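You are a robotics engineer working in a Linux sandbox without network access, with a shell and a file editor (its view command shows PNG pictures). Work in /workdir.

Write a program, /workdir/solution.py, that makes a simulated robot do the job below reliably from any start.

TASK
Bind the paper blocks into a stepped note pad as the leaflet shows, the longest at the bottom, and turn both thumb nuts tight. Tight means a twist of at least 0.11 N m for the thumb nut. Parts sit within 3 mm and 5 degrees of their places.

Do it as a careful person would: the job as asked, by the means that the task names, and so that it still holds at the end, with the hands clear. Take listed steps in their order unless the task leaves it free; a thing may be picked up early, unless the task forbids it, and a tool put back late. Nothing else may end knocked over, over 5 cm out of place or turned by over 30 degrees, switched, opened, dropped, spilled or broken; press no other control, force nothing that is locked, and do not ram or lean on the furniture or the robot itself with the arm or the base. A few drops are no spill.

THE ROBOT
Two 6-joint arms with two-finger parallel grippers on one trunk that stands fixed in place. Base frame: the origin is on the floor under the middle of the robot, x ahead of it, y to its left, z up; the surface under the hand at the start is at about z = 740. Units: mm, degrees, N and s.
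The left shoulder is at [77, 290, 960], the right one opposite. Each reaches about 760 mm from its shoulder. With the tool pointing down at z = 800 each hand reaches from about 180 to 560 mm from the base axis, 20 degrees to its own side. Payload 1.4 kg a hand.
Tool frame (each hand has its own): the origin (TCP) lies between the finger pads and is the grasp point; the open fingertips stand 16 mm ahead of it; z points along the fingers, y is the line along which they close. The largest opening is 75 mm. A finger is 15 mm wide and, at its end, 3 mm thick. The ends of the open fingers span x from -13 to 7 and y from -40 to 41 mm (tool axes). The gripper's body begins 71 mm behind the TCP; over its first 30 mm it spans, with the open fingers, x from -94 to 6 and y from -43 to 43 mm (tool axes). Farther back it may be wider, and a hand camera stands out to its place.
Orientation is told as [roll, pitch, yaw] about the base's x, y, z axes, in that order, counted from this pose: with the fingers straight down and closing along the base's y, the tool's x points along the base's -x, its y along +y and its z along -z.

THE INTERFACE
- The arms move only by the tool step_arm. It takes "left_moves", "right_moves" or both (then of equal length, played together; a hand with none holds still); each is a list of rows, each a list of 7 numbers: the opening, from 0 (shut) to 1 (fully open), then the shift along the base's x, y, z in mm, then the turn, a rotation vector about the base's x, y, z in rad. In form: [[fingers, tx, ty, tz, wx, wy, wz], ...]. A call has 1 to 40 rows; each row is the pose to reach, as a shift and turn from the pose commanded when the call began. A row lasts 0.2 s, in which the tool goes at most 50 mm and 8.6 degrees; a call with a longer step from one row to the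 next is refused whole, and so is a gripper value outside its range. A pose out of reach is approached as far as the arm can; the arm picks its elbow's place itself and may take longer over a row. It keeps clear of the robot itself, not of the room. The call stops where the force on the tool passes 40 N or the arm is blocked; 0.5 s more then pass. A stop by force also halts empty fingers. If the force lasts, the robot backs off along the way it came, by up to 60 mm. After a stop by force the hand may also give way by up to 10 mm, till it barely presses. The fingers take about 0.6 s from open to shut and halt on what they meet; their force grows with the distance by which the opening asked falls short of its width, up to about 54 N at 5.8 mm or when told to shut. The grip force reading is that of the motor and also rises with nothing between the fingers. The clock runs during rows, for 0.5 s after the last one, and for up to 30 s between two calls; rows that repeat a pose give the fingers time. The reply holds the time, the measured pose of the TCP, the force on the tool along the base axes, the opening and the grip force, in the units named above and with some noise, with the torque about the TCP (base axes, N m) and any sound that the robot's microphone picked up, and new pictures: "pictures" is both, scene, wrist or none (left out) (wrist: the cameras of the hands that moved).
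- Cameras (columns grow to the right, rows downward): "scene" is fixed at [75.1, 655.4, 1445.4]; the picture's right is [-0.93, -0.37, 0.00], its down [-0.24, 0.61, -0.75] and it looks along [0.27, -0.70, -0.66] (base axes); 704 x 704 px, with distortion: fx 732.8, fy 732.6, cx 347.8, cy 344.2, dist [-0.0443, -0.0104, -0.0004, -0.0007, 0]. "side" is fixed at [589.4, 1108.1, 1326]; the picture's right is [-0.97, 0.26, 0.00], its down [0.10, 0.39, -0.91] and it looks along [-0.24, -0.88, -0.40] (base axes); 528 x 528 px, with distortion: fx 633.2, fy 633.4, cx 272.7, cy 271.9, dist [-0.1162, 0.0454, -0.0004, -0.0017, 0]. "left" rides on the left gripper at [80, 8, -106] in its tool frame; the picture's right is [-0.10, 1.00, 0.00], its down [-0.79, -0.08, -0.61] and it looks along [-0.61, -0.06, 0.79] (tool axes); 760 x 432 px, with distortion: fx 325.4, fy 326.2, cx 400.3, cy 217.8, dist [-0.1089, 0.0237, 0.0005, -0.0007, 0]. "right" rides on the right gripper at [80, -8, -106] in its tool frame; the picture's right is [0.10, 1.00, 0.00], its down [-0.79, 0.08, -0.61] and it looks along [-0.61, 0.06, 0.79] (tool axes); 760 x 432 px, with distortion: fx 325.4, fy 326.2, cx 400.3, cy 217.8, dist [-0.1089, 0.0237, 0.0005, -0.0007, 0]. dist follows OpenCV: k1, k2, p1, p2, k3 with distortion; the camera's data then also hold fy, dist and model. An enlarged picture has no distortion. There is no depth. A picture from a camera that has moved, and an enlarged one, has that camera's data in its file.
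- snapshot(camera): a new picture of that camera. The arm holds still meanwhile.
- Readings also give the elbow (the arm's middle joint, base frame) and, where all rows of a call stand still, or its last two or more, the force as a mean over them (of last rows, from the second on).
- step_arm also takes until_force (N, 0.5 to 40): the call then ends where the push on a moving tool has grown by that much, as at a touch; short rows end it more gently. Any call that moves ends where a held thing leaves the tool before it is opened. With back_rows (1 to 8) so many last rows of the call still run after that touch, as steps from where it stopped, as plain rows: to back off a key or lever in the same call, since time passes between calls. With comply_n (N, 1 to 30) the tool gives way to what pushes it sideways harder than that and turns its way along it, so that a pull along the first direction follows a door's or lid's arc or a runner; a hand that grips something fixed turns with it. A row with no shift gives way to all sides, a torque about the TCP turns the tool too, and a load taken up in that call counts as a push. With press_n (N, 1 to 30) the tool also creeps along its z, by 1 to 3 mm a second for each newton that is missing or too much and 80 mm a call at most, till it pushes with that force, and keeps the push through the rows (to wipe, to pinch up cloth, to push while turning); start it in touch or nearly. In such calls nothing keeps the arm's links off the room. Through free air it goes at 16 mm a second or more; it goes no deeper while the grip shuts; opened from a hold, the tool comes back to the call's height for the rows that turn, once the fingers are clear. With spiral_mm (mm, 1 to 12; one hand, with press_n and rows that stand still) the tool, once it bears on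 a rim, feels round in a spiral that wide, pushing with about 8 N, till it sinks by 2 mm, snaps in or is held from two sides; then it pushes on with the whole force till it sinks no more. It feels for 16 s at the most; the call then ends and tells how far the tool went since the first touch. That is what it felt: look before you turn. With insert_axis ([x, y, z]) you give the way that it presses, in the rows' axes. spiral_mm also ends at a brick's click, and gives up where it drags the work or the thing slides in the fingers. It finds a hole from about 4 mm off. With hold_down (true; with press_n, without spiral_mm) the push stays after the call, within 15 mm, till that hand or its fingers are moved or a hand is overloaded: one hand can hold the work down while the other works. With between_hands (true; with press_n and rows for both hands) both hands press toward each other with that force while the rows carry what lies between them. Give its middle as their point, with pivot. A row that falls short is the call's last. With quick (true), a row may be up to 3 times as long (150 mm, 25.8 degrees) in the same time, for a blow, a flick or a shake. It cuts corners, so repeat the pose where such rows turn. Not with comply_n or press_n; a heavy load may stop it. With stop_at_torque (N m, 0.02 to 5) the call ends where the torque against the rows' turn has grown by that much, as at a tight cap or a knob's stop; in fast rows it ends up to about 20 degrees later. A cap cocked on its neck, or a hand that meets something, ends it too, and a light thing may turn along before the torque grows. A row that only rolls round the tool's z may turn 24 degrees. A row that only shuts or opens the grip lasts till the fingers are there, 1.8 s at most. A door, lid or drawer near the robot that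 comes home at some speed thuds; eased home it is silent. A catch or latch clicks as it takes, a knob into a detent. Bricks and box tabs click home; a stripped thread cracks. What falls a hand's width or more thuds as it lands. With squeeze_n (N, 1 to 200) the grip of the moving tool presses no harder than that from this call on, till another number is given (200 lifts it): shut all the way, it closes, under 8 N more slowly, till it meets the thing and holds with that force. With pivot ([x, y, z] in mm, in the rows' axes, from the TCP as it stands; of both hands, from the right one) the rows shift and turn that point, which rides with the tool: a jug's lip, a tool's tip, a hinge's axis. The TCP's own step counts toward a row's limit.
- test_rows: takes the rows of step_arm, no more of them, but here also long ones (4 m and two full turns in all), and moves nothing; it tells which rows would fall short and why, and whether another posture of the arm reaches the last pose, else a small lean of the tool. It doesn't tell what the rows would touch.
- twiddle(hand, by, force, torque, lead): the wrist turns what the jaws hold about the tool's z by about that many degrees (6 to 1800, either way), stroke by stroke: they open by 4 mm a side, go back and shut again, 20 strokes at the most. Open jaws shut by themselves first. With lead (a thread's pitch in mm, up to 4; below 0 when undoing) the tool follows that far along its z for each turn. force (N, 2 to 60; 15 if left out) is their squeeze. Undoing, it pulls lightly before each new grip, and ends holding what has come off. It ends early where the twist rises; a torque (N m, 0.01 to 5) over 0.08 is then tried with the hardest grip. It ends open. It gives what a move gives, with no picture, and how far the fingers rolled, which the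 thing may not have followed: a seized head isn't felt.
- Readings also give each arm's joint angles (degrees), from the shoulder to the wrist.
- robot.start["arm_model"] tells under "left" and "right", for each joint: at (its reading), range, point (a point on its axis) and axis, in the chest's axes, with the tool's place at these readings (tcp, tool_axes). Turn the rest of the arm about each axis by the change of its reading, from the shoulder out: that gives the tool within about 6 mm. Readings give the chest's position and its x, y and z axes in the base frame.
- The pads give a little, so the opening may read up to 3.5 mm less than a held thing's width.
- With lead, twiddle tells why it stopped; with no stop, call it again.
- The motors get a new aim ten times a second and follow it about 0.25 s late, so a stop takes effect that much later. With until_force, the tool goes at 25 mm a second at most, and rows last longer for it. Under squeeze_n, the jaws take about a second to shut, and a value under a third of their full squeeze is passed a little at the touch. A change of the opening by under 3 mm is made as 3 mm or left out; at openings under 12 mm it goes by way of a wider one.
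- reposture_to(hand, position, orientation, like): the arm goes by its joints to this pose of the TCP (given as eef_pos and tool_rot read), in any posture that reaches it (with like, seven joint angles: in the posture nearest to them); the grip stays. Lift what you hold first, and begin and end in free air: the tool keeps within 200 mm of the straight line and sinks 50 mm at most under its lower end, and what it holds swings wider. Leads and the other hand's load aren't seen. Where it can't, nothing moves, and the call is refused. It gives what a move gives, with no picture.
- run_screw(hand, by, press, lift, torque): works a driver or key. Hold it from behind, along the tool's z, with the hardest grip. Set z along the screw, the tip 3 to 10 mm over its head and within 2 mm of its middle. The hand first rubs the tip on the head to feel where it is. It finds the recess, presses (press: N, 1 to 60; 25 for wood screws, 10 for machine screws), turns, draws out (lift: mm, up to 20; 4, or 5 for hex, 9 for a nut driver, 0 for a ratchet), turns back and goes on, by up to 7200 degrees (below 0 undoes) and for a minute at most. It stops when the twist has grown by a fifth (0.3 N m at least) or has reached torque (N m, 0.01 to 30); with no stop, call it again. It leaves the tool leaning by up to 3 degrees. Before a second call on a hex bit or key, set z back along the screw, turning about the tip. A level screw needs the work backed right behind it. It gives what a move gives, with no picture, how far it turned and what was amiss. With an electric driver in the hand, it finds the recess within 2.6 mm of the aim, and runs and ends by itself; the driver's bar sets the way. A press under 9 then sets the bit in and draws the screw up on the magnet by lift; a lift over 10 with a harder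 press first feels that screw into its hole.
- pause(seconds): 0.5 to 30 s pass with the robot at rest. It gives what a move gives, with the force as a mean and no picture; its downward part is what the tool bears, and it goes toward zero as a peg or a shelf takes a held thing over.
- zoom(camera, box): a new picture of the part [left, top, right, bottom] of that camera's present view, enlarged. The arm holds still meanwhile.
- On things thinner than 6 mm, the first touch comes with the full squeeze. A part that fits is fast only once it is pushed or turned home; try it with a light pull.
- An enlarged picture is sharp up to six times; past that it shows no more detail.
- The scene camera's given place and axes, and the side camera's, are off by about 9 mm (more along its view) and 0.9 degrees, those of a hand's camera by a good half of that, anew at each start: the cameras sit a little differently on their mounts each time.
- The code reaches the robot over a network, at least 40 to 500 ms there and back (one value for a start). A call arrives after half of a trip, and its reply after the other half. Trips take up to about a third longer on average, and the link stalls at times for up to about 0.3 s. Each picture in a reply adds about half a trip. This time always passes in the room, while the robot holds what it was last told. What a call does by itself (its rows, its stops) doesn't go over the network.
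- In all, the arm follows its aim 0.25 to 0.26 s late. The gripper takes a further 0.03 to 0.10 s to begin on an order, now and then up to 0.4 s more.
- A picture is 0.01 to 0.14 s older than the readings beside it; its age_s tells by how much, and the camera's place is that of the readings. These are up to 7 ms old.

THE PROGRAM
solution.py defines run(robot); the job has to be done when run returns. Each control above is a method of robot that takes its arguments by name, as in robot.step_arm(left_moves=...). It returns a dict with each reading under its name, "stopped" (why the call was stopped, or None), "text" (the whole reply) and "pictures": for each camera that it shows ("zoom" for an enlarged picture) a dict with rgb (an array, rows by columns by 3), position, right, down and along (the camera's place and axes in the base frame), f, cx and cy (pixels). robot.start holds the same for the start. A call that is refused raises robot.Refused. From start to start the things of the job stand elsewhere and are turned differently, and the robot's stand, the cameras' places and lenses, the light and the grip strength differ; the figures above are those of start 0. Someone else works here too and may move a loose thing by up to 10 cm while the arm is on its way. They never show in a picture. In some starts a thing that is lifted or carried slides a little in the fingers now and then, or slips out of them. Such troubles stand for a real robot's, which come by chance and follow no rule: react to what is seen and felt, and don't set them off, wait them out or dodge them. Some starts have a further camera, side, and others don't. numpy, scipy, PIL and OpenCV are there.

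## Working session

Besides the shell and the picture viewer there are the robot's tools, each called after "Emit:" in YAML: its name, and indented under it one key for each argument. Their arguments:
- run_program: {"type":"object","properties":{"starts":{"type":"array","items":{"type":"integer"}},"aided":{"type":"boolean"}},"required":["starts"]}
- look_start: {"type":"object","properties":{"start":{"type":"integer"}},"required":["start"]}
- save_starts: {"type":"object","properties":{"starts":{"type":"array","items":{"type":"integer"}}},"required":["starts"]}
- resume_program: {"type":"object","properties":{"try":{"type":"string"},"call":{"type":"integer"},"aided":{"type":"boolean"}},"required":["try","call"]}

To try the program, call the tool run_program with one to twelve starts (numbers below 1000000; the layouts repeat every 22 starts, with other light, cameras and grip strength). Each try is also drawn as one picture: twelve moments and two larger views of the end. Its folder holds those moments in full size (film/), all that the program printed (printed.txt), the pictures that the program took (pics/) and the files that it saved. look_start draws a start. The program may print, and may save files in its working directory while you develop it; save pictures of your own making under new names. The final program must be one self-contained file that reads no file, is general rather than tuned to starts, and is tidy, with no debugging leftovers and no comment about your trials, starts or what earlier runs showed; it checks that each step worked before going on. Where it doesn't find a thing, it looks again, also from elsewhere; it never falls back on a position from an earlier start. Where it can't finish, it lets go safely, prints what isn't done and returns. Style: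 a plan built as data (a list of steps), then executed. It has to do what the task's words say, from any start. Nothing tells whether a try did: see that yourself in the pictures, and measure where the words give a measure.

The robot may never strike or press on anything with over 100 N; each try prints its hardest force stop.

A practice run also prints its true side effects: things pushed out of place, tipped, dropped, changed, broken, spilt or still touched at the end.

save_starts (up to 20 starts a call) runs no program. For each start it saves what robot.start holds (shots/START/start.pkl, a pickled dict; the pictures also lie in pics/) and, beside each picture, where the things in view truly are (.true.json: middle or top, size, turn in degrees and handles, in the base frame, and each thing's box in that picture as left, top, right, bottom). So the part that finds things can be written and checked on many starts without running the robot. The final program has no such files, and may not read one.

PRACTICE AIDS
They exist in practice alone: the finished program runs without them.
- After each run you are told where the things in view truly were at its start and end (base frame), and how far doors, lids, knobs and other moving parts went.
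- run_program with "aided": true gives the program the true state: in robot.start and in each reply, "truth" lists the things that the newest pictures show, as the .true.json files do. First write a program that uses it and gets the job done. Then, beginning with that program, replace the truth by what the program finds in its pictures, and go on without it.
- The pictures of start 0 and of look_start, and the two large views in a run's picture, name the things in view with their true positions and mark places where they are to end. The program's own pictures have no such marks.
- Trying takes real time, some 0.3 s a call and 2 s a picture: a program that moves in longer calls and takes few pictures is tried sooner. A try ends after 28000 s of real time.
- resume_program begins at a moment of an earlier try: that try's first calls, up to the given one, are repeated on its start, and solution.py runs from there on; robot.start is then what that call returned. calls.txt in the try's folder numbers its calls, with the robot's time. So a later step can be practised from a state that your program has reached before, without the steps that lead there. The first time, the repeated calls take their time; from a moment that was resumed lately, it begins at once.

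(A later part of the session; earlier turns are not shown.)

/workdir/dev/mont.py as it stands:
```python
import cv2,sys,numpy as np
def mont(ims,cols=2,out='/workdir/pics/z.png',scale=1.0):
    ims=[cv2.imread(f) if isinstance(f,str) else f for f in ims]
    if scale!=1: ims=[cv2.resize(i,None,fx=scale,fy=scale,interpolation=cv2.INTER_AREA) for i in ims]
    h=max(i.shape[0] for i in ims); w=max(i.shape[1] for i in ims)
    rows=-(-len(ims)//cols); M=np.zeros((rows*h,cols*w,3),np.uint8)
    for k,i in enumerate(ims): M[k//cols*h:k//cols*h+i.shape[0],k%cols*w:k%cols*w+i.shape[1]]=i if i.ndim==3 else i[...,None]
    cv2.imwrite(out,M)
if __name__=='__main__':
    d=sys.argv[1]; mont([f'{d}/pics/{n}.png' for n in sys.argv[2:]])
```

```bash
cd /workdir; cat src/f_search.py src/g_room.py src/h_cell.py
```

```text
# ---------------------------------------------------------------- finding parts

GRAIN, SEARCH_LEVEL, PADDED = 1.5, 14, (675, 288)
BENCH = np.stack(np.meshgrid(np.arange(TABLE_FRONT - 10, 135, GRAIN), np.arange(-460, 460, GRAIN), [SEARCH_LEVEL]), -1)[:, :, 0]


def layers(part, view):
    """Edges, dark spots and the part's colours, on a level grid over the bench: x along columns, y along rows."""
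    pixels = view.project(BENCH)
    plan = View(dict(rgb=view.sample(pixels), f=1, cx=0, cy=0), None, view.cast)
    plan.free = cv2.erode(view.shows(pixels).astype(np.uint8), np.ones((3, 3)))
    grey = cv2.GaussianBlur(np.log(plan.image.mean(2) + 10), (0, 0), 1.2)
    xx, xy, yy = (cv2.Sobel(grey, -1, 2 - k, k, scale=1 / 4) for k in range(3))
    dent = np.maximum(xx + yy - np.hypot(xx - yy, 2 * xy), 0) * plan.free
    spots = cv2.GaussianBlur(cv2.dilate(dent / (dent + 0.03), np.ones((3, 3))), (0, 0), 0.8)
    return np.array([*np.moveaxis(plan.directions(1.2), 2, 0), spots, *(plan.likeness(tint)[..., 0] for tint, _ in part.patches)])


def template(part, heading):
    """What those layers should hold about a part with this heading."""
    turn, kernel = rot(Z * rad(heading)).T, np.zeros((3 + len(part.patches), *PADDED), np.float32)
    dx, dy, _ = (part.outline[:, 3:6] @ turn).T
    terms = [(0, part.outline, 2 * (dy * dy - dx * dx)), (1, part.outline, -4 * dx * dy), (2, part.spots, 1), (3, part.around, -0.5)]
    for layer, points, weights in terms + [(3 + k, points, 1 / len(part.patches)) for k, (_, points) in enumerate(part.patches)]:
        columns, rows, _ = np.round(-points[:, :3] @ turn / GRAIN).astype(int).T
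        np.add.at(kernel[layer], (rows, columns), weights / max(len(points), 1))
    return kernel


def candidates(part, view, count):
    """The likeliest poses of a part that lies about level anywhere in the view, each with its score."""
    spectra = fft.rfft2(layers(part, view).astype(np.float32), PADDED)
    best, which, found = np.full(BENCH.shape[:2], -np.inf), 0, []
    for heading in part.headings:
        score = fft.irfft2((spectra * fft.rfft2(template(part, heading))).sum(0), PADDED)[:best.shape[0], :best.shape[1]]
        best, which = np.maximum(best, score), np.where(score > best, heading, which)
    best[(BENCH[..., 0] > LEAFLET_FOOT - 8) & (abs(BENCH[..., 1]) < LEAFLET_HALF)] = -np.inf
    for _ in range(count):
        cell = np.unravel_index(np.argmax(best), best.shape)
        found.append((best[cell], flat(BENCH[cell] - Z * part.thickness, which[cell])))
        best[norm(BENCH - BENCH[cell], axis=2) < 12] = -np.inf
    return found


def colour_seen(part, view, poses):
    """For each pose: the share of the part's top that has its colour, the share in view, and the colour around it."""
    def shares(tint, points):
        return view.sample(view.project(spread_out(poses, points)), view.likeness(tint)).mean(1)
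    like, free = np.mean([shares(*patch) for patch in part.patches], 0).T
    return like, free, shares(part.patches[0][0], part.around)[:, 0]


def fitness(part, view, poses, blur):
    """How well the part's colour and outline fit the view, at each of the poses."""
    like, free, around = colour_seen(part, view, poses)
    leaning = np.arccos(np.minimum(poses[:, 2, 2], 1))
    return like - 0.3 * free - 0.5 * around + (blur + 1) * edge_scores(view, part.outline, poses, blur) - 0.5 * leaning


def hunt(part, view, pose, shift, depth, lean):
    """Narrow in on a part from a rough pose, by drawing poses about the best ones so far."""
    sight = (view.pose - pose)[:3, 3] / (view.pose - pose)[2, 3]
    spread = spread_of((shift, shift, 0.1), (lean, lean, shift * (len(part.headings) > 1)))
    spread[:3, :3] += depth ** 2 * np.outer(sight, sight)
    middle, chance = np.zeros(6), np.random.default_rng(0)
    for blur in (3, 3, 2, 2, 1.5, 1.5, 1, 1):
        steps = chance.multivariate_normal(middle, spread, 250)
        best = steps[np.argsort(-fitness(part, view, scattered(pose, steps), blur))[:20]]
        spread = 0.25 * spread + (best - middle).T @ (best - middle) / len(best)
        middle = best[:10].mean(0)
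    return scattered(pose, middle[None])[0]


def in_sight(part, view, pose):
    """The share of the part's outline that the view shows; nothing if the part is seen at a flat angle."""
    sight = (view.pose - pose)[:3, 3]
    facing = sight @ pose[:3, 2] > 0.4 * norm(sight) and abs(sight @ view.pose[:3, 0]) < 0.62 * norm(sight)
    return facing * view.shows(view.project(apply(pose, part.outline[:, :3]))).mean()


def underside(part, inset):
    """Points over a part's underside."""
    if isinstance(part, Nut):
        return ring(np.zeros(3), NUT_RADIUS - 3 * inset, 12)[:, :3]
    return grid(*(np.linspace(low + inset, high - inset, int((high - low) / 3)) for low, high in (part.box[:2], part.box[2:4])), [0])


def floor_under(points, things, slack=np.inf):
    """The height of the highest thing at each point that is no more than slack above it."""
    heights = np.zeros(len(points))
    for pose, box in things:
        local = (points - pose[:3, 3]) @ pose[:3, :3]
        top = points[:, 2] + (box[5] - local[:, 2]) / pose[2, 2]
        inside = ((local[:, :2] > box[0:4:2]) & (local[:, :2] < box[1:4:2])).all(1) & (top < points[:, 2] + slack)
        heights = np.maximum(heights, top * inside)
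    return heights


def rested(part, pose, eye, things):
    """The pose, slid along the line of sight to the nearest place where the part rests on the jig or the things."""
    shifts = np.outer(np.arange(-15, 15, 0.2), (eye - pose[:3, 3]) / (eye[2] - pose[2, 3]))
    points = (apply(pose, underside(part, 1.5)) + shifts[:, None]).reshape(-1, 3)
    gaps = points[:, 2] - np.maximum(floor_under(points, SURFACES), floor_under(points, things, 6))
    return shifted(pose, shifts[np.argmin(abs(gaps.reshape(len(shifts), -1).min(1)) + 0.2 * abs(shifts[:, 2]))])


def measure(part, views, pose, things):
    """Fit a part that rests on the jig or the things. Returns its pose and the share of its edges that were found."""
    pose, _ = fit_part(part, views, pose, spread_of(3, (part.lean / 3, part.lean / 3, 3)), (4, 3, 2, 1.5, 1))
    level = lean_of(pose) < 3
    if level:
        pose = flat(pose[:3, 3], yaw_of(pose))
    lean = 0.2 if level else 1.5
    return fit_part(part, views, rested(part, pose, views[0].pose[:3, 3], things), spread_of((2, 2, 0.1), (lean, lean, 2)))


def colour_share(part, view, pose):
    like, free, _ = np.ravel(colour_seen(part, view, pose[None]))
    return like / max(free, 0.2)


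def faintest(part, view, pose):
    """How clearly the view shows the faintest of the part's features."""
    scores = []
    for edges in part.features:
        shown = view.shows(view.project(apply(pose, edges[:, :3])))
        if shown.mean() > 0.45:
            scores.append(edge_scores(view, edges[shown], pose[None], 1.5)[0])
    LOG("   sides", None, None, None, np.round(np.array(scores) * 100).astype(int))
    return min(scores, default=0)


# ---------------------------------------------------------------- room for the hand

TIP = np.array([5.2, 0, 16])            # the fingertips' lowest corner when the tool leans forward
HAND_CORNERS = corners((-94, 6, -56, 56, -101, -60))
TIP_POINTS = np.array([np.array(a) + (np.array(b) - a) * part for part in (0, 0.1, 0.2, 0.35, 0.55, 0.75, 1) for a, b in (
    ((5.2, 0, 16), (5, 0, -12)), ((5.2, 3, 16), (5, 8.5, -12)), ((0, 0, 16), (-10, 0, -12)), ((0, 3, 16), (-10, 7, -12)),
    ((-5.7, 0, 16), (-28, 0, -10)), ((-5.7, 3, 16), (-28, 4, -10)))])
TILTS = range(0, 49, 3)
LEAST_BEND = 24


def gripping(corner, tilt):
    """The tool's pose that puts the fingertips' lowest corner at the origin of this frame."""
    return corner @ tool((0, 0, 0), 0, tilt) @ frame(origin=-TIP)


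def open_for(width):
    return min(width + 12, 75)


def pokes(points, things, side, above):
    """Whether a point comes within these margins of a thing, given as (pose, box)."""
    for pose, box in things:
        local = (points - pose[:3, 3]) @ pose[:3, :3]
        if ((local > np.subtract(box[0::2], side)) & (local < np.add(box[1::2], (side, side, above)))).all(1).any():
            return True
    return False


def has_room(hand, pose, openings, things, margin=1.5):
    """Whether the fingers, at these openings, the gripper and its camera are clear of the things and the room."""
    tips = apply(pose, np.vstack([finger(TIP_POINTS, opening, way) for opening in openings for way in (1, -1)]))
    body, camera = apply(pose, HAND_CORNERS), apply(pose, hand.mount[None, :3, 3])
    everything = np.vstack([tips, body, camera + (15, -20, 0)])
    if (everything[:, 0] - LEAFLET_FOOT - everything[:, 2] * np.tan(LEAFLET_LEAN) > -15).any():
        return False
    if tips[:, 2].min() < margin - 1.3 or camera[0, 2] < 28 or everything[:, 1].min() < WALL:
        return False
    return not (pokes(tips, things, margin, margin - 1.3) or pokes(body, things, 5, 5) or pokes(camera, things, 25, 22))


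def can_close(hand, pose, width, things, margin=1.5):
    """Whether the hand can come down to this pose and close on this width."""
    openings = np.linspace(width, open_for(width), 3)
    return all(has_room(hand, shifted(pose, Z * lift), openings, things, margin) for lift in (0, 8))


def elbow_bend(hand, poses):
    """The least bend of the elbow at these poses; 0 where one is out of reach or near a joint's limit or the deck."""
    angles, least = hand.rest, 180
    for pose in poses:
        angles, miss = hand.solve(pose, angles, margin=4)
        if miss > 0.5 or not hand.clears_deck(angles):
            return 0
        least = min(least, angles[2])
    return least


def choose_grip(hands, part, pose, targets, things):
    """The best way to take a part from a pose to the targets, or None.

    Returns the hand, the tool's pose in the part's frame, the width held and the turn to give the targets.
    """
    grips = part.grips()
    options = sorted((grip[0] + tilt + 3 * max(tilt - 36, 12 - tilt, 0), tilt, k) for k, grip in enumerate(grips) for tilt in TILTS)
    best, lowest = None, np.inf
    for cost, tilt, k in options:
        if cost >= lowest:
            break
        _, corner, width, turns = grips[k]
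        grip = gripping(corner, tilt)
        if not can_close(hands[0], pose @ grip, width, things):
            continue
        for hand in hands:
            taking = elbow_bend(hand, [pose @ grip, shifted(pose @ grip, Z * 45)])
            for turn in [flat((0, 0, 0), yaw) for yaw in turns if taking > LEAST_BEND]:
                goals = [target @ turn @ grip for target in targets]
                placing = elbow_bend(hand, goals) * all(has_room(hand, shifted(goal, Z * 5), [width], []) for goal in goals[:1])
                total = cost + max(60 - placing, 0) + 0.5 * max(50 - taking, 0) + 2 * (hand.way * pose[1, 3] < 0)
                if placing > LEAST_BEND and total < lowest:
                    best, lowest = (hand, grip, width, turn), total
    return best


def lies_on(other, part):
    """Whether some of another part lies over this one or touches it."""
    points = apply(inv(part.pose) @ other.pose, underside(other, 0))
    return pokes(points[points[:, 2] > -2], [(np.eye(4), part.box)], 1, 40)


def free_places(part, others, near):
    """Poses in which a part would lie level and clear of the posts and the other parts, the nearest first."""
    spots, base = grid(np.arange(-160, 61, 10), np.arange(-280, 281, 20), (0, 30, -30, 60, -60, 90, -90)), underside(part, 0)
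    clear = grid(*(np.linspace(low - 16, high + 16, 16) for low, high in (part.box[:2], part.box[2:4])), [0])
    for x, y, yaw in spots[np.argsort(norm(spots[:, :2] - near, axis=1) + 0.5 * abs(spots[:, 2]))]:
        place = flat((x, y, 0), yaw)
        heights = floor_under(apply(place, base), FIXTURES)
        bearing = base[heights > heights.max() - 0.2]
        if (bearing @ ring(np.zeros(3), 1, 12)[:, :3].T).max(0).min() > 6 and not floor_under(apply(place, clear), others + PAD).any():
            yield shifted(place, Z * heights.max())


# ---------------------------------------------------------------- moving about and looking

TINTED = 0.17               # the least share of a part's top that shows its colour, even in the hand's shadow
SURVEY_HEIGHT = 270
SURVEY = [(-130, -150), (30, -150), (30, 150), (-130, 150)]
MORE_SPOTS = [(-50, -210), (-50, -330), (-50, 0), (-50, 230), (-150, -280), (-150, 0), (-150, 280), (50, -290), (50, 0), (50, 290)]


def viewpoint(hand, spot, height, heading, tilt):
    """Tool pose whose camera, at this height, sees the spot clear of the fingers."""
    sight, pose = rot(Z * rad(heading)) @ (np.tan(rad(tilt + 19)), 0, -1), tool((0, 0, 0), heading, tilt)
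    return shifted(pose, spot - sight * (height - spot[2]) - apply(pose, hand.mount[:3, 3]))


class Cell:
    """The two hands, the jig and the parts on it."""

    def __init__(self, robot):
        self.robot, self.busy = robot, None
        self.hands = [Hand(robot, name) for name in ("left", "right")]
        self.plates, self.nuts = [Plate(*row) for row in PLATES], [Nut(), Nut()]
        self.parts = self.plates + self.nuts

    def things(self, *but):
        return [(part.pose, part.box) for part in self.parts if part not in but and part.pose is not None]

    def park(self, hand):
        self.busy = hand
        self.travel(hand, hand.to_job @ tool((250, 20 + 320 * hand.way, 970)))
        self.busy = None

    def travel(self, hand, goal, **options):
        """Go to a pose over the top of everything, with the other hand out of the way."""
        if self.busy not in (None, hand):
            self.park(self.busy)
        self.busy = hand
        hand.move(*hand.route(goal), **options)

    def viewpoints(self, spot, height, hands, turn=0):
        """The hands and poses from which a spot can be seen, the best first."""
        options = []
        for hand in hands:
            toward = hand.heading_to(spot)
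            for heading in (0, toward / 2, toward):
                for tilt in (0, 12, 24, 36):
                    pose = viewpoint(hand, spot, height, heading + turn, tilt)
                    if pose[2, 3] > 70 and has_room(hand, pose, [75], []) and elbow_bend(hand, [pose]) > 45:
                        options.append((tilt + 0.4 * abs(heading) + 0.3 * abs(toward) + 3 * (hand is not self.busy), hand, pose))
        return [option[1:] for option in sorted(options, key=lambda option: option[0])]

    def look(self, hand, rough=False):
        """A picture from where the hand is, placed in the job frame; None if the jig is not made out in it."""
        shot = hand.snapshot()
        for rough in (False, True)[rough:]:
            (view,), share = hand.locate([shot], self.things(), rough)
            if share > FOUND:
                return view
            LOG("look failed", None, [view], None, hand.name, rough, share)
        return None

    def calibrate(self, hand):
        """Let a hand find its fingers, against the light leaflet, and then the jig. Returns whether it did."""
        spots = sorted(SURVEY, key=lambda spot: spot[0] - hand.way * spot[1])
        for _, pose in [found for spot in spots for found in self.viewpoints(np.r_[spot, 0], SURVEY_HEIGHT, [hand])[:1]][:3]:
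            self.travel(hand, tool(pose[:3, 3], yaw_of(pose), 36), grip=75)
            if hand.find_fingers():
                hand.move(pose)
                view = self.look(hand, rough=True)
                if view:
                    hand.find_cast(view)
                    return True
        return False

    def find_jig(self):
        """Find the jig and keep the hands that can work on it."""
        hands, shots = {hand.name: hand for hand in self.hands}, self.robot.start["pictures"]
        for _ in range(2):
            for hand in hands.values():
                hand.to_job = flat((0, 0, -TABLE_HEIGHT))
            views = [hands[name].view_of(shot) if name in hands else View(shot, shifted(camera_pose(shot), -Z * TABLE_HEIGHT))
                     for name, shot in shots.items()]
            for jig in guess_jig(views):
                for hand in hands.values():
                    self.park(hand)
                    hand.to_job = inv(shifted(jig, Z * TABLE_HEIGHT))
                able = [hand for hand in hands.values() if self.calibrate(hand)]
                if able:
                    self.hands = able
                    return
            shots = {name: self.robot.snapshot(camera=name)["pictures"][name] for name in shots}
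        raise Trouble("the binding jig is not to be seen")

    def identify(self, part, hand, view, pose, known=False):
        """Look closely for a part about this pose and note where it is. Returns whether it is there."""
        pose = hunt(part, view, pose, 2, *((2, part.lean / 4) if known else (8, part.lean)))
        tinted = TINTED if known else 2 * TINTED
        if in_sight(part, view, pose) < 0.4 or colour_share(part, view, pose) < tinted:
            return False
        views = [view] + ([hand.close_up(view, apply(pose, corners(part.box)))] if part.smooth else [])
        others = [other for other in self.parts if other is not part and other.name == part.name and other.pose is not None]
        fits = [measure(part, views, pose @ flat((0, 0, 0), yaw), self.things(part, *others)) for yaw in part.ways[:2 - known]]
        pose, share = max(fits, key=lambda fit: fit[1] + faintest(part, views[-1], fit[0]))
        colour, marks = colour_share(part, view, pose), faintest(part, views[-1], pose)
        twin = any(norm((other.pose - pose)[:2, 3]) < 10 for other in others)
        twin |= isinstance(part, Nut) and hidden(apply(pose, [Z * NUT_HEIGHT]), view.pose[:3, 3], NUTS_PLACE)[0]
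        found = share > 0.52 and colour > tinted and marks > 0.05 and not twin
        LOG("identify", part, views, pose, found, "share", share, "col", colour, "marks", marks, pose[:3, 3], yaw_of(pose), lean_of(pose))
        if found:
            part.pose = pose
        return found

    def search(self, wanted, last_seen=None):
        """Look the bench over, from more and more sides, till the wanted parts are seen."""
        spots = [(spot, SURVEY_HEIGHT, 0) for spot in SURVEY] + [(spot, 230, 0) for spot in MORE_SPOTS]
        spots += [(spot, 230, turn) for turn in (35, -35) for spot in SURVEY + MORE_SPOTS]
        if last_seen is not None:
            spots = [(last_seen[:2], SURVEY_HEIGHT, 0)] + sorted(spots, key=lambda s: norm(s[0] - last_seen[:2]) + 9 * abs(s[2]) - 3 * s[1])
        for part in wanted:
            part.pose = None
        for spot, height, turn in spots:
            for hand, pose in self.viewpoints(np.r_[spot, 0], height, self.hands, turn)[:1]:
                self.travel(hand, pose, grip=75)
                view = self.look(hand)
                for part in [part for part in wanted if view and part.pose is None]:
                    for score, guess in candidates(part, view, 4):
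                        if score > 1.5 and in_sight(part, view, guess) > 0.7 and self.identify(part, hand, view, guess):
                            break
            if all(part.pose is not None for part in wanted):
                return
        raise Trouble("not to be seen: " + ", ".join(part.name for part in wanted if part.pose is None))

    def find_parts(self):
        self.search([part for part in self.parts if part.pose is None])
```

```bash
cd /workdir; cat dev/dv.py; cat dev/p1.py; ls dev; ls runs | tail -30
```

```text
import sys,os,time,pickle,json,glob
sys.path.insert(0,'/workdir/dev')
from sol import *
from mont import mont
np.set_printoptions(precision=2,suppress=True,linewidth=170)
def show(e): return np.r_[e[:3],np.degrees(e[3:])]
def truth(st):
    th={}
    for f in glob.glob(f'/workdir/shots/{st%22}/pics/*.true.json'):
        for t in json.load(open(f))['things']: th[(t['name'],tuple(t['centre']))]=t
    return list(th.values())
def truejob(st):
    b=([t for t in truth(st) if t['name']=='back board']+[dict(centre=(543,10) if st%22==10 else (493,-90),yaw=-90)])[0]
    return flat((*b['centre'][:2],740),b['yaw']+90)
def draw(view,edges,pose=np.eye(4),sc=1,im=None,col=(0,255,0),mask=False):
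    if im is None:
        im=(255*(view.rgb[...,::-1]/255.)**.75).astype(np.uint8)
        if mask: im[view.free==0,2]=90
        im=cv2.resize(im,None,fx=sc,fy=sc,interpolation=cv2.INTER_CUBIC)
    p=view.project(apply(pose,edges[:,:3])); ok=view.shows(p)
    for q in p[ok]:
        x,y=np.round((q+.5)*sc-.5).astype(int); im[y:y+1+(sc>1),x:x+1+(sc>1)]=col
    return im
NAMES=[('purple paper block',134,3),('blue paper block',126,3),('teal paper block',118,3),('green paper block',110,3),('yellow paper block',102,3),('orange paper block',94,3),('red paper block',86,3),('pink paper block',78,3),('front cover',70,2),('binding bar',22,5)]
def trueparts(st):
    J=inv(truejob(st)); out=[]
    for n,l,t,*r in PLATES:
        p=Plate(n,l,t,*r); T=([x for x in truth(st) if x['name']==n]+[None])[0]
        if T is None: continue
        p.pose=J@flat((*T['centre'][:2],754 if l>30 else max(740.85,T['centre'][2]-2.5)),T['yaw']+90); out.append(p)
    return out
def calib(robot,st):
    job=truejob(st); L,R=Hand(robot,'left',job),Hand(robot,'right',job)
    for h,s in ((R,-1),(L,1)):
        h.go(tool((-100,s*120,170),0,10)); sh=h.snapshot()
        f=h.find_fingers(sh); v,share=h.locate([sh],rough=True)
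        h.go(tool((-60,s*60,110),-s*20,25)); v,share2=h.locate([h.snapshot()]); print(h.name,'fingers %.2f jig %.2f %.2f'%(f,share,share2))
        h.go(tool((-100,s*120,170),0,10),tool((-200,s*270,200)))
    return L,R
def keep(name,*objs):
    rb=[o.robot for o in objs if hasattr(o,'robot')]
    for o in objs:
        if hasattr(o,'robot'): o.robot=None; o.reply=None
    pickle.dump(objs,open(name,'wb'))
    for o in objs:
        if hasattr(o,'robot'): o.robot=rb[0]
class Rec:
    """records replies (without pixels) for offline replay"""
    def __init__(s,robot):
        s.n=0; s.robot=robot; s.start=robot.start; s.Refused=robot.Refused; s.f=open('rec.pkl','wb'); pickle.dump(robot.start,s.f)
    def __getattr__(s,name):
        def call(**k):
            s.n+=1
            try: r=getattr(s.robot,name)(**k)
            except s.Refused as e:
                pickle.dump((name,k,str(e)),s.f); s.f.flush(); raise
            q=dict(r); q['pictures']={c:{**p,'rgb':int(p['rgb'][::7,::7].sum())} for c,p in r.get('pictures',{}).items()}
            pickle.dump((name,k,q),s.f); s.f.flush(); return r
        return call
class End(Exception): pass
class Replay:
    class Refused(Exception): pass
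    def __init__(s,d):
        s.d=d=sorted(glob.glob(f'/workdir/runs/{d}*'),key=len)[0]; f=open(d+'/rec.pkl','rb'); s.start=pickle.load(f); s.log=[]; s.i=0; s.n=0
        try:
            while 1: s.log.append(pickle.load(f))
        except EOFError: pass
        s.files=[x for x in sorted(glob.glob(d+'/pics/*.png'),key=lambda x:int(os.path.basename(x).split('_')[0])) if not os.path.basename(x).startswith('000_')]
        s.map={}; k=0
        for i,(n,a,r) in enumerate(s.log):
            if isinstance(r,dict):
                for c in r['pictures']:
                    while k<len(s.files) and not s.files[k].endswith('_'+c+'.png'): k+=1
                    if k<len(s.files): s.map[i,c]=s.files[k]; k+=1
    def get(s,i):
        n,a,r=s.log[i]; r=dict(r); r['pictures']={c:{**p,'rgb':cv2.imread(s.map[i,c])[...,::-1].copy()} for c,p in r['pictures'].items()}
        for c,p in r['pictures'].items(): assert int(p['rgb'][::7,::7].sum())==s.log[i][2]['pictures'][c]['rgb']
        return r
    def __getattr__(s,name):
        def call(**k):
            if s.i>=len(s.log) or s.log[s.i][0]!=name: raise End(f'{s.i}: {name}')
            s.i+=1
            if isinstance(s.log[s.i-1][2],str): raise s.Refused(s.log[s.i-1][2])
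            return s.get(s.i-1)
        return call
import sol
NPIC=[0]
def LOG(tag,part=None,views=None,pose=None,*a):
    f=lambda x:(np.array2string(show(x) if x.shape==(6,) else x,precision=1,suppress_small=True) if isinstance(x,np.ndarray) else '%.2f'%x if isinstance(x,(float,np.floating)) else str(x))
    n=''
    if views is not None and SAVE[0]:
        NPIC[0]+=1; n='#%d'%NPIC[0]; os.makedirs('dbg',exist_ok=True)
        ims=[draw(v,part.edges(apply(inv(pose),v.pose[:3,3])),pose) if pose is not None else v.rgb[...,::-1] for v in views]
        mont(ims,cols=len(ims),out='dbg/%03d.jpg'%NPIC[0])
    line=' '.join([tag,n,part.name[:6] if part else '']+[f(x) for x in a])
    if QUIET[0]: open('log.txt','a').write(line+'\n')
    else: print(line)
SAVE=[True]; QUIET=[True]
sol.LOG=LOG
def startno(): return int(os.getcwd().split('start')[-1].split('_')[0])
def dump(job,name):
    rb=job.robot; job.robot=None; rs=[h.reply for h in job.hands]
    for h in job.hands: h.robot=None; h.reply=None
    pickle.dump(job,open(name,'wb')); job.robot=rb
    for h,r in zip(job.hands,rs): h.robot=rb; h.reply=r
def load(name,robot):
    job=pickle.load(open(name,'rb')); job.robot=robot
    for h in job.hands: h.robot=robot
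    for p,row in zip(job.plates,PLATES): p.__init__(*row)
    return job
def shot_of(f):
    d=json.load(open(f[:-4]+'.json')); d['rgb']=cv2.imread(f)[...,::-1].copy(); return d
def saveview(v,name):
    pickle.dump(dict(rgb=v.rgb,pose=v.pose,f=v.focal[0],fy=v.focal[1],cx=v.centre[0],cy=v.centre[1],dist=v.dist,free=v.free),open(name,'wb'))
def loadview(name):
    d=pickle.load(open(name,'rb')); v=View(d,d['pose']); v.free=d['free']; return v

class Stop(Exception): pass
HOOK=dict(stop=None)
def STEP_HOOK(job,index,name):
    index+=HOOK.get('first',0)
    LOG('== %d %s  call %d t %.0f'%(index,name,getattr(job.robot,'n',0),time.time()-T0)); dump(job,'job%02d.pkl'%index)
    if HOOK['stop']==index: raise Stop()
sol.STEP_HOOK=STEP_HOOK; T0=time.time()
def print_(*a):
    print(*a); LOG('!!',None,None,None,*a); HOOK['n']=HOOK.get('n',0)+1
    if HOOK['n']>=HOOK.get('most',99): raise Stop()
sol.print=print_

def pack(v): return dict(png=cv2.imencode('.jpg',v.rgb,[1,97])[1],pose=v.pose.copy(),f=v.focal[0],fy=v.focal[1],cx=v.centre[0],cy=v.centre[1],dist=v.dist,free=np.packbits(v.free),cast=v.cast)
def unpack(d):
    v=View(dict(d,rgb=cv2.imdecode(d['png'],1)),d['pose'],d['cast']); v.free=np.unpackbits(d['free'])[:v.free.size].reshape(v.free.shape); return v
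_LOG=LOG
def LOG(tag,part=None,views=None,pose=None,*a):
    if tag=='stroke':
        hand=a[-1]; a=a[:-1]
        if a[0]>20 and 'truth' in hand.robot.start:
            tr=hand.robot.snapshot(camera=hand.name).get('truth'); tr=tr.get('things',[]) if isinstance(tr,dict) else tr
            a+=([(t['centre'][1:],t['yaw']) for t in tr or [] if t['name']=='thumb nut'],)
    _LOG(tag,part,views,pose,*a)
    if views is not None and KEEP[0]:
        with open(KEEP[0],'ab') as f: pickle.dump((NPIC[0],tag.strip(),part and part.name,[pack(v) for v in views],pose,a),f)
KEEP=['views.pkl']; sol.LOG=LOG
def records(run):
    out=[]
    for d in sorted(glob.glob(f'/workdir/runs/{run}*')):
        if not os.path.exists(d+'/views.pkl'): continue
        f=open(d+'/views.pkl','rb')
        try:
            while 1: out.append((os.path.basename(d),)+pickle.load(f))
        except EOFError: pass
    return out
def part_named(n): return Nut() if n=='thumb nut' else Plate(*[r for r in PLATES if r[0]==n][0])

def resume(robot,run,index,stop=None,most=99):
    d=glob.glob(f'/workdir/runs/{run}*')[0]; rb=Rec(robot); job=load(d+'/job%02d.pkl'%index,rb)
    HOOK.update(first=index,stop=stop,most=most)
    try: execute(job,make_plan(job)[index:])
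    except Stop: pass
if 'runs' not in os.getcwd() or 1:
    try:
        if not os.getcwd().startswith('/workdir/dev'): open('sol_used.py','w').write(open('/workdir/dev/sol.py').read())
    except OSError: pass
from dv import *
QUIET[0]=False
for d in sorted(glob.glob('/workdir/runs/%s_*'%sys.argv[1]),key=lambda d:int(d.split('start')[-1])):
    st=int(d.split('start')[-1]); f=d+'/job02.pkl'
    if not os.path.exists(f): continue
    job=pickle.load(open(f,'rb')); print('start',st,'layout',st%22)
    level=8
    for part in job.plates:
        t=time.time()
        seat = flat(np.array([POST_X, 0, level]) - part.holes)
        tg=[seat, shifted(seat, Z * (POST_TOP + 12 - level))]
        over=[o.name for o in job.parts if o is not part and not o.mounted and lies_on(o,part) and o.pose[2,3]>part.pose[2,3]-8]
        way=choose_grip(job.hands,part,part.pose,tg,FIXTURES+job.things(part))
        if way is None: print('  ',part.name[:6],'NONE',over,part.pose[:3,3],'%.1f'%(time.time()-t))
        else: print('  ',part.name[:6],way[0].name,'tilt %.0f'%(180-lean_of(way[1])),apply(way[1],TIP),way[2],round(yaw_of(way[3])),over,'bend %.0f %.0f'%(elbow_bend(way[0],[part.pose@way[1]]),elbow_bend(way[0],[t@way[3]@way[1] for t in tg])),'%.1f'%(time.time()-t))
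        part.pose,part.mounted=seat,True; level+=part.thickness
    job.level=level
    for nut,side in zip(job.nuts,(1,-1)):
        t=time.time(); post=np.array([POST_X,side*POST_Y,level]); hand,grip,ends=job.stroke_plan(post)
        first, last = np.mean(ends) + 12, np.mean(ends) - 25
        way=choose_grip([hand],nut,nut.pose,[flat(post, first), flat(post, last), flat(post + Z * 20, first)],FIXTURES+job.things(nut))
        print('   nut',hand.name,'%.0f'%(180-lean_of(grip)),np.round(ends),nut.pose[:3,3],way and (round(180-lean_of(way[1])),round(yaw_of(way[3]))),'%.1f'%(time.time()-t))
__pycache__
build.py
c1.py
cal.pkl
cal1.py
cal2.py
cal3.py
cam.py
cmp.py
coarse.py
dv.py
edge.py
f1.py
fing.py
fing2.py
finger.pkl
fr.py
h.py
jig.py
k1.py
k2.py
k3.py
k4.py
k5.py
k6.py
k7.py
k8.py
k9.py
kin.py
mont.py
n1.py
n2.py
n3.py
n4.py
p1.py
par.pkl
pb.py
q1.py
q10.py
q11.py
q12.py
q2.py
q3.py
q4.py
q5.py
q6.py
q7.py
q8.py
q9.py
r1.py
rp.py
s1.py
s2.py
s3.py
s4.py
s5.py
s6.py
sol.py
t1.py
t2.py
t3.py
t4.py
v1.py
030_start21
030_start6
030_start7
030_start8
030_start9
031_start11
031_start7
032_start7
033_start25
033_start28
033_start31
033_start32
033_start33
033_start38
034_start1
035_start1
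036_start1
037_start1
038_start0
038_start1
038_start12
038_start13
038_start14
038_start18
038_start2
038_start21
038_start4
038_start5
038_start7
038_start8
```

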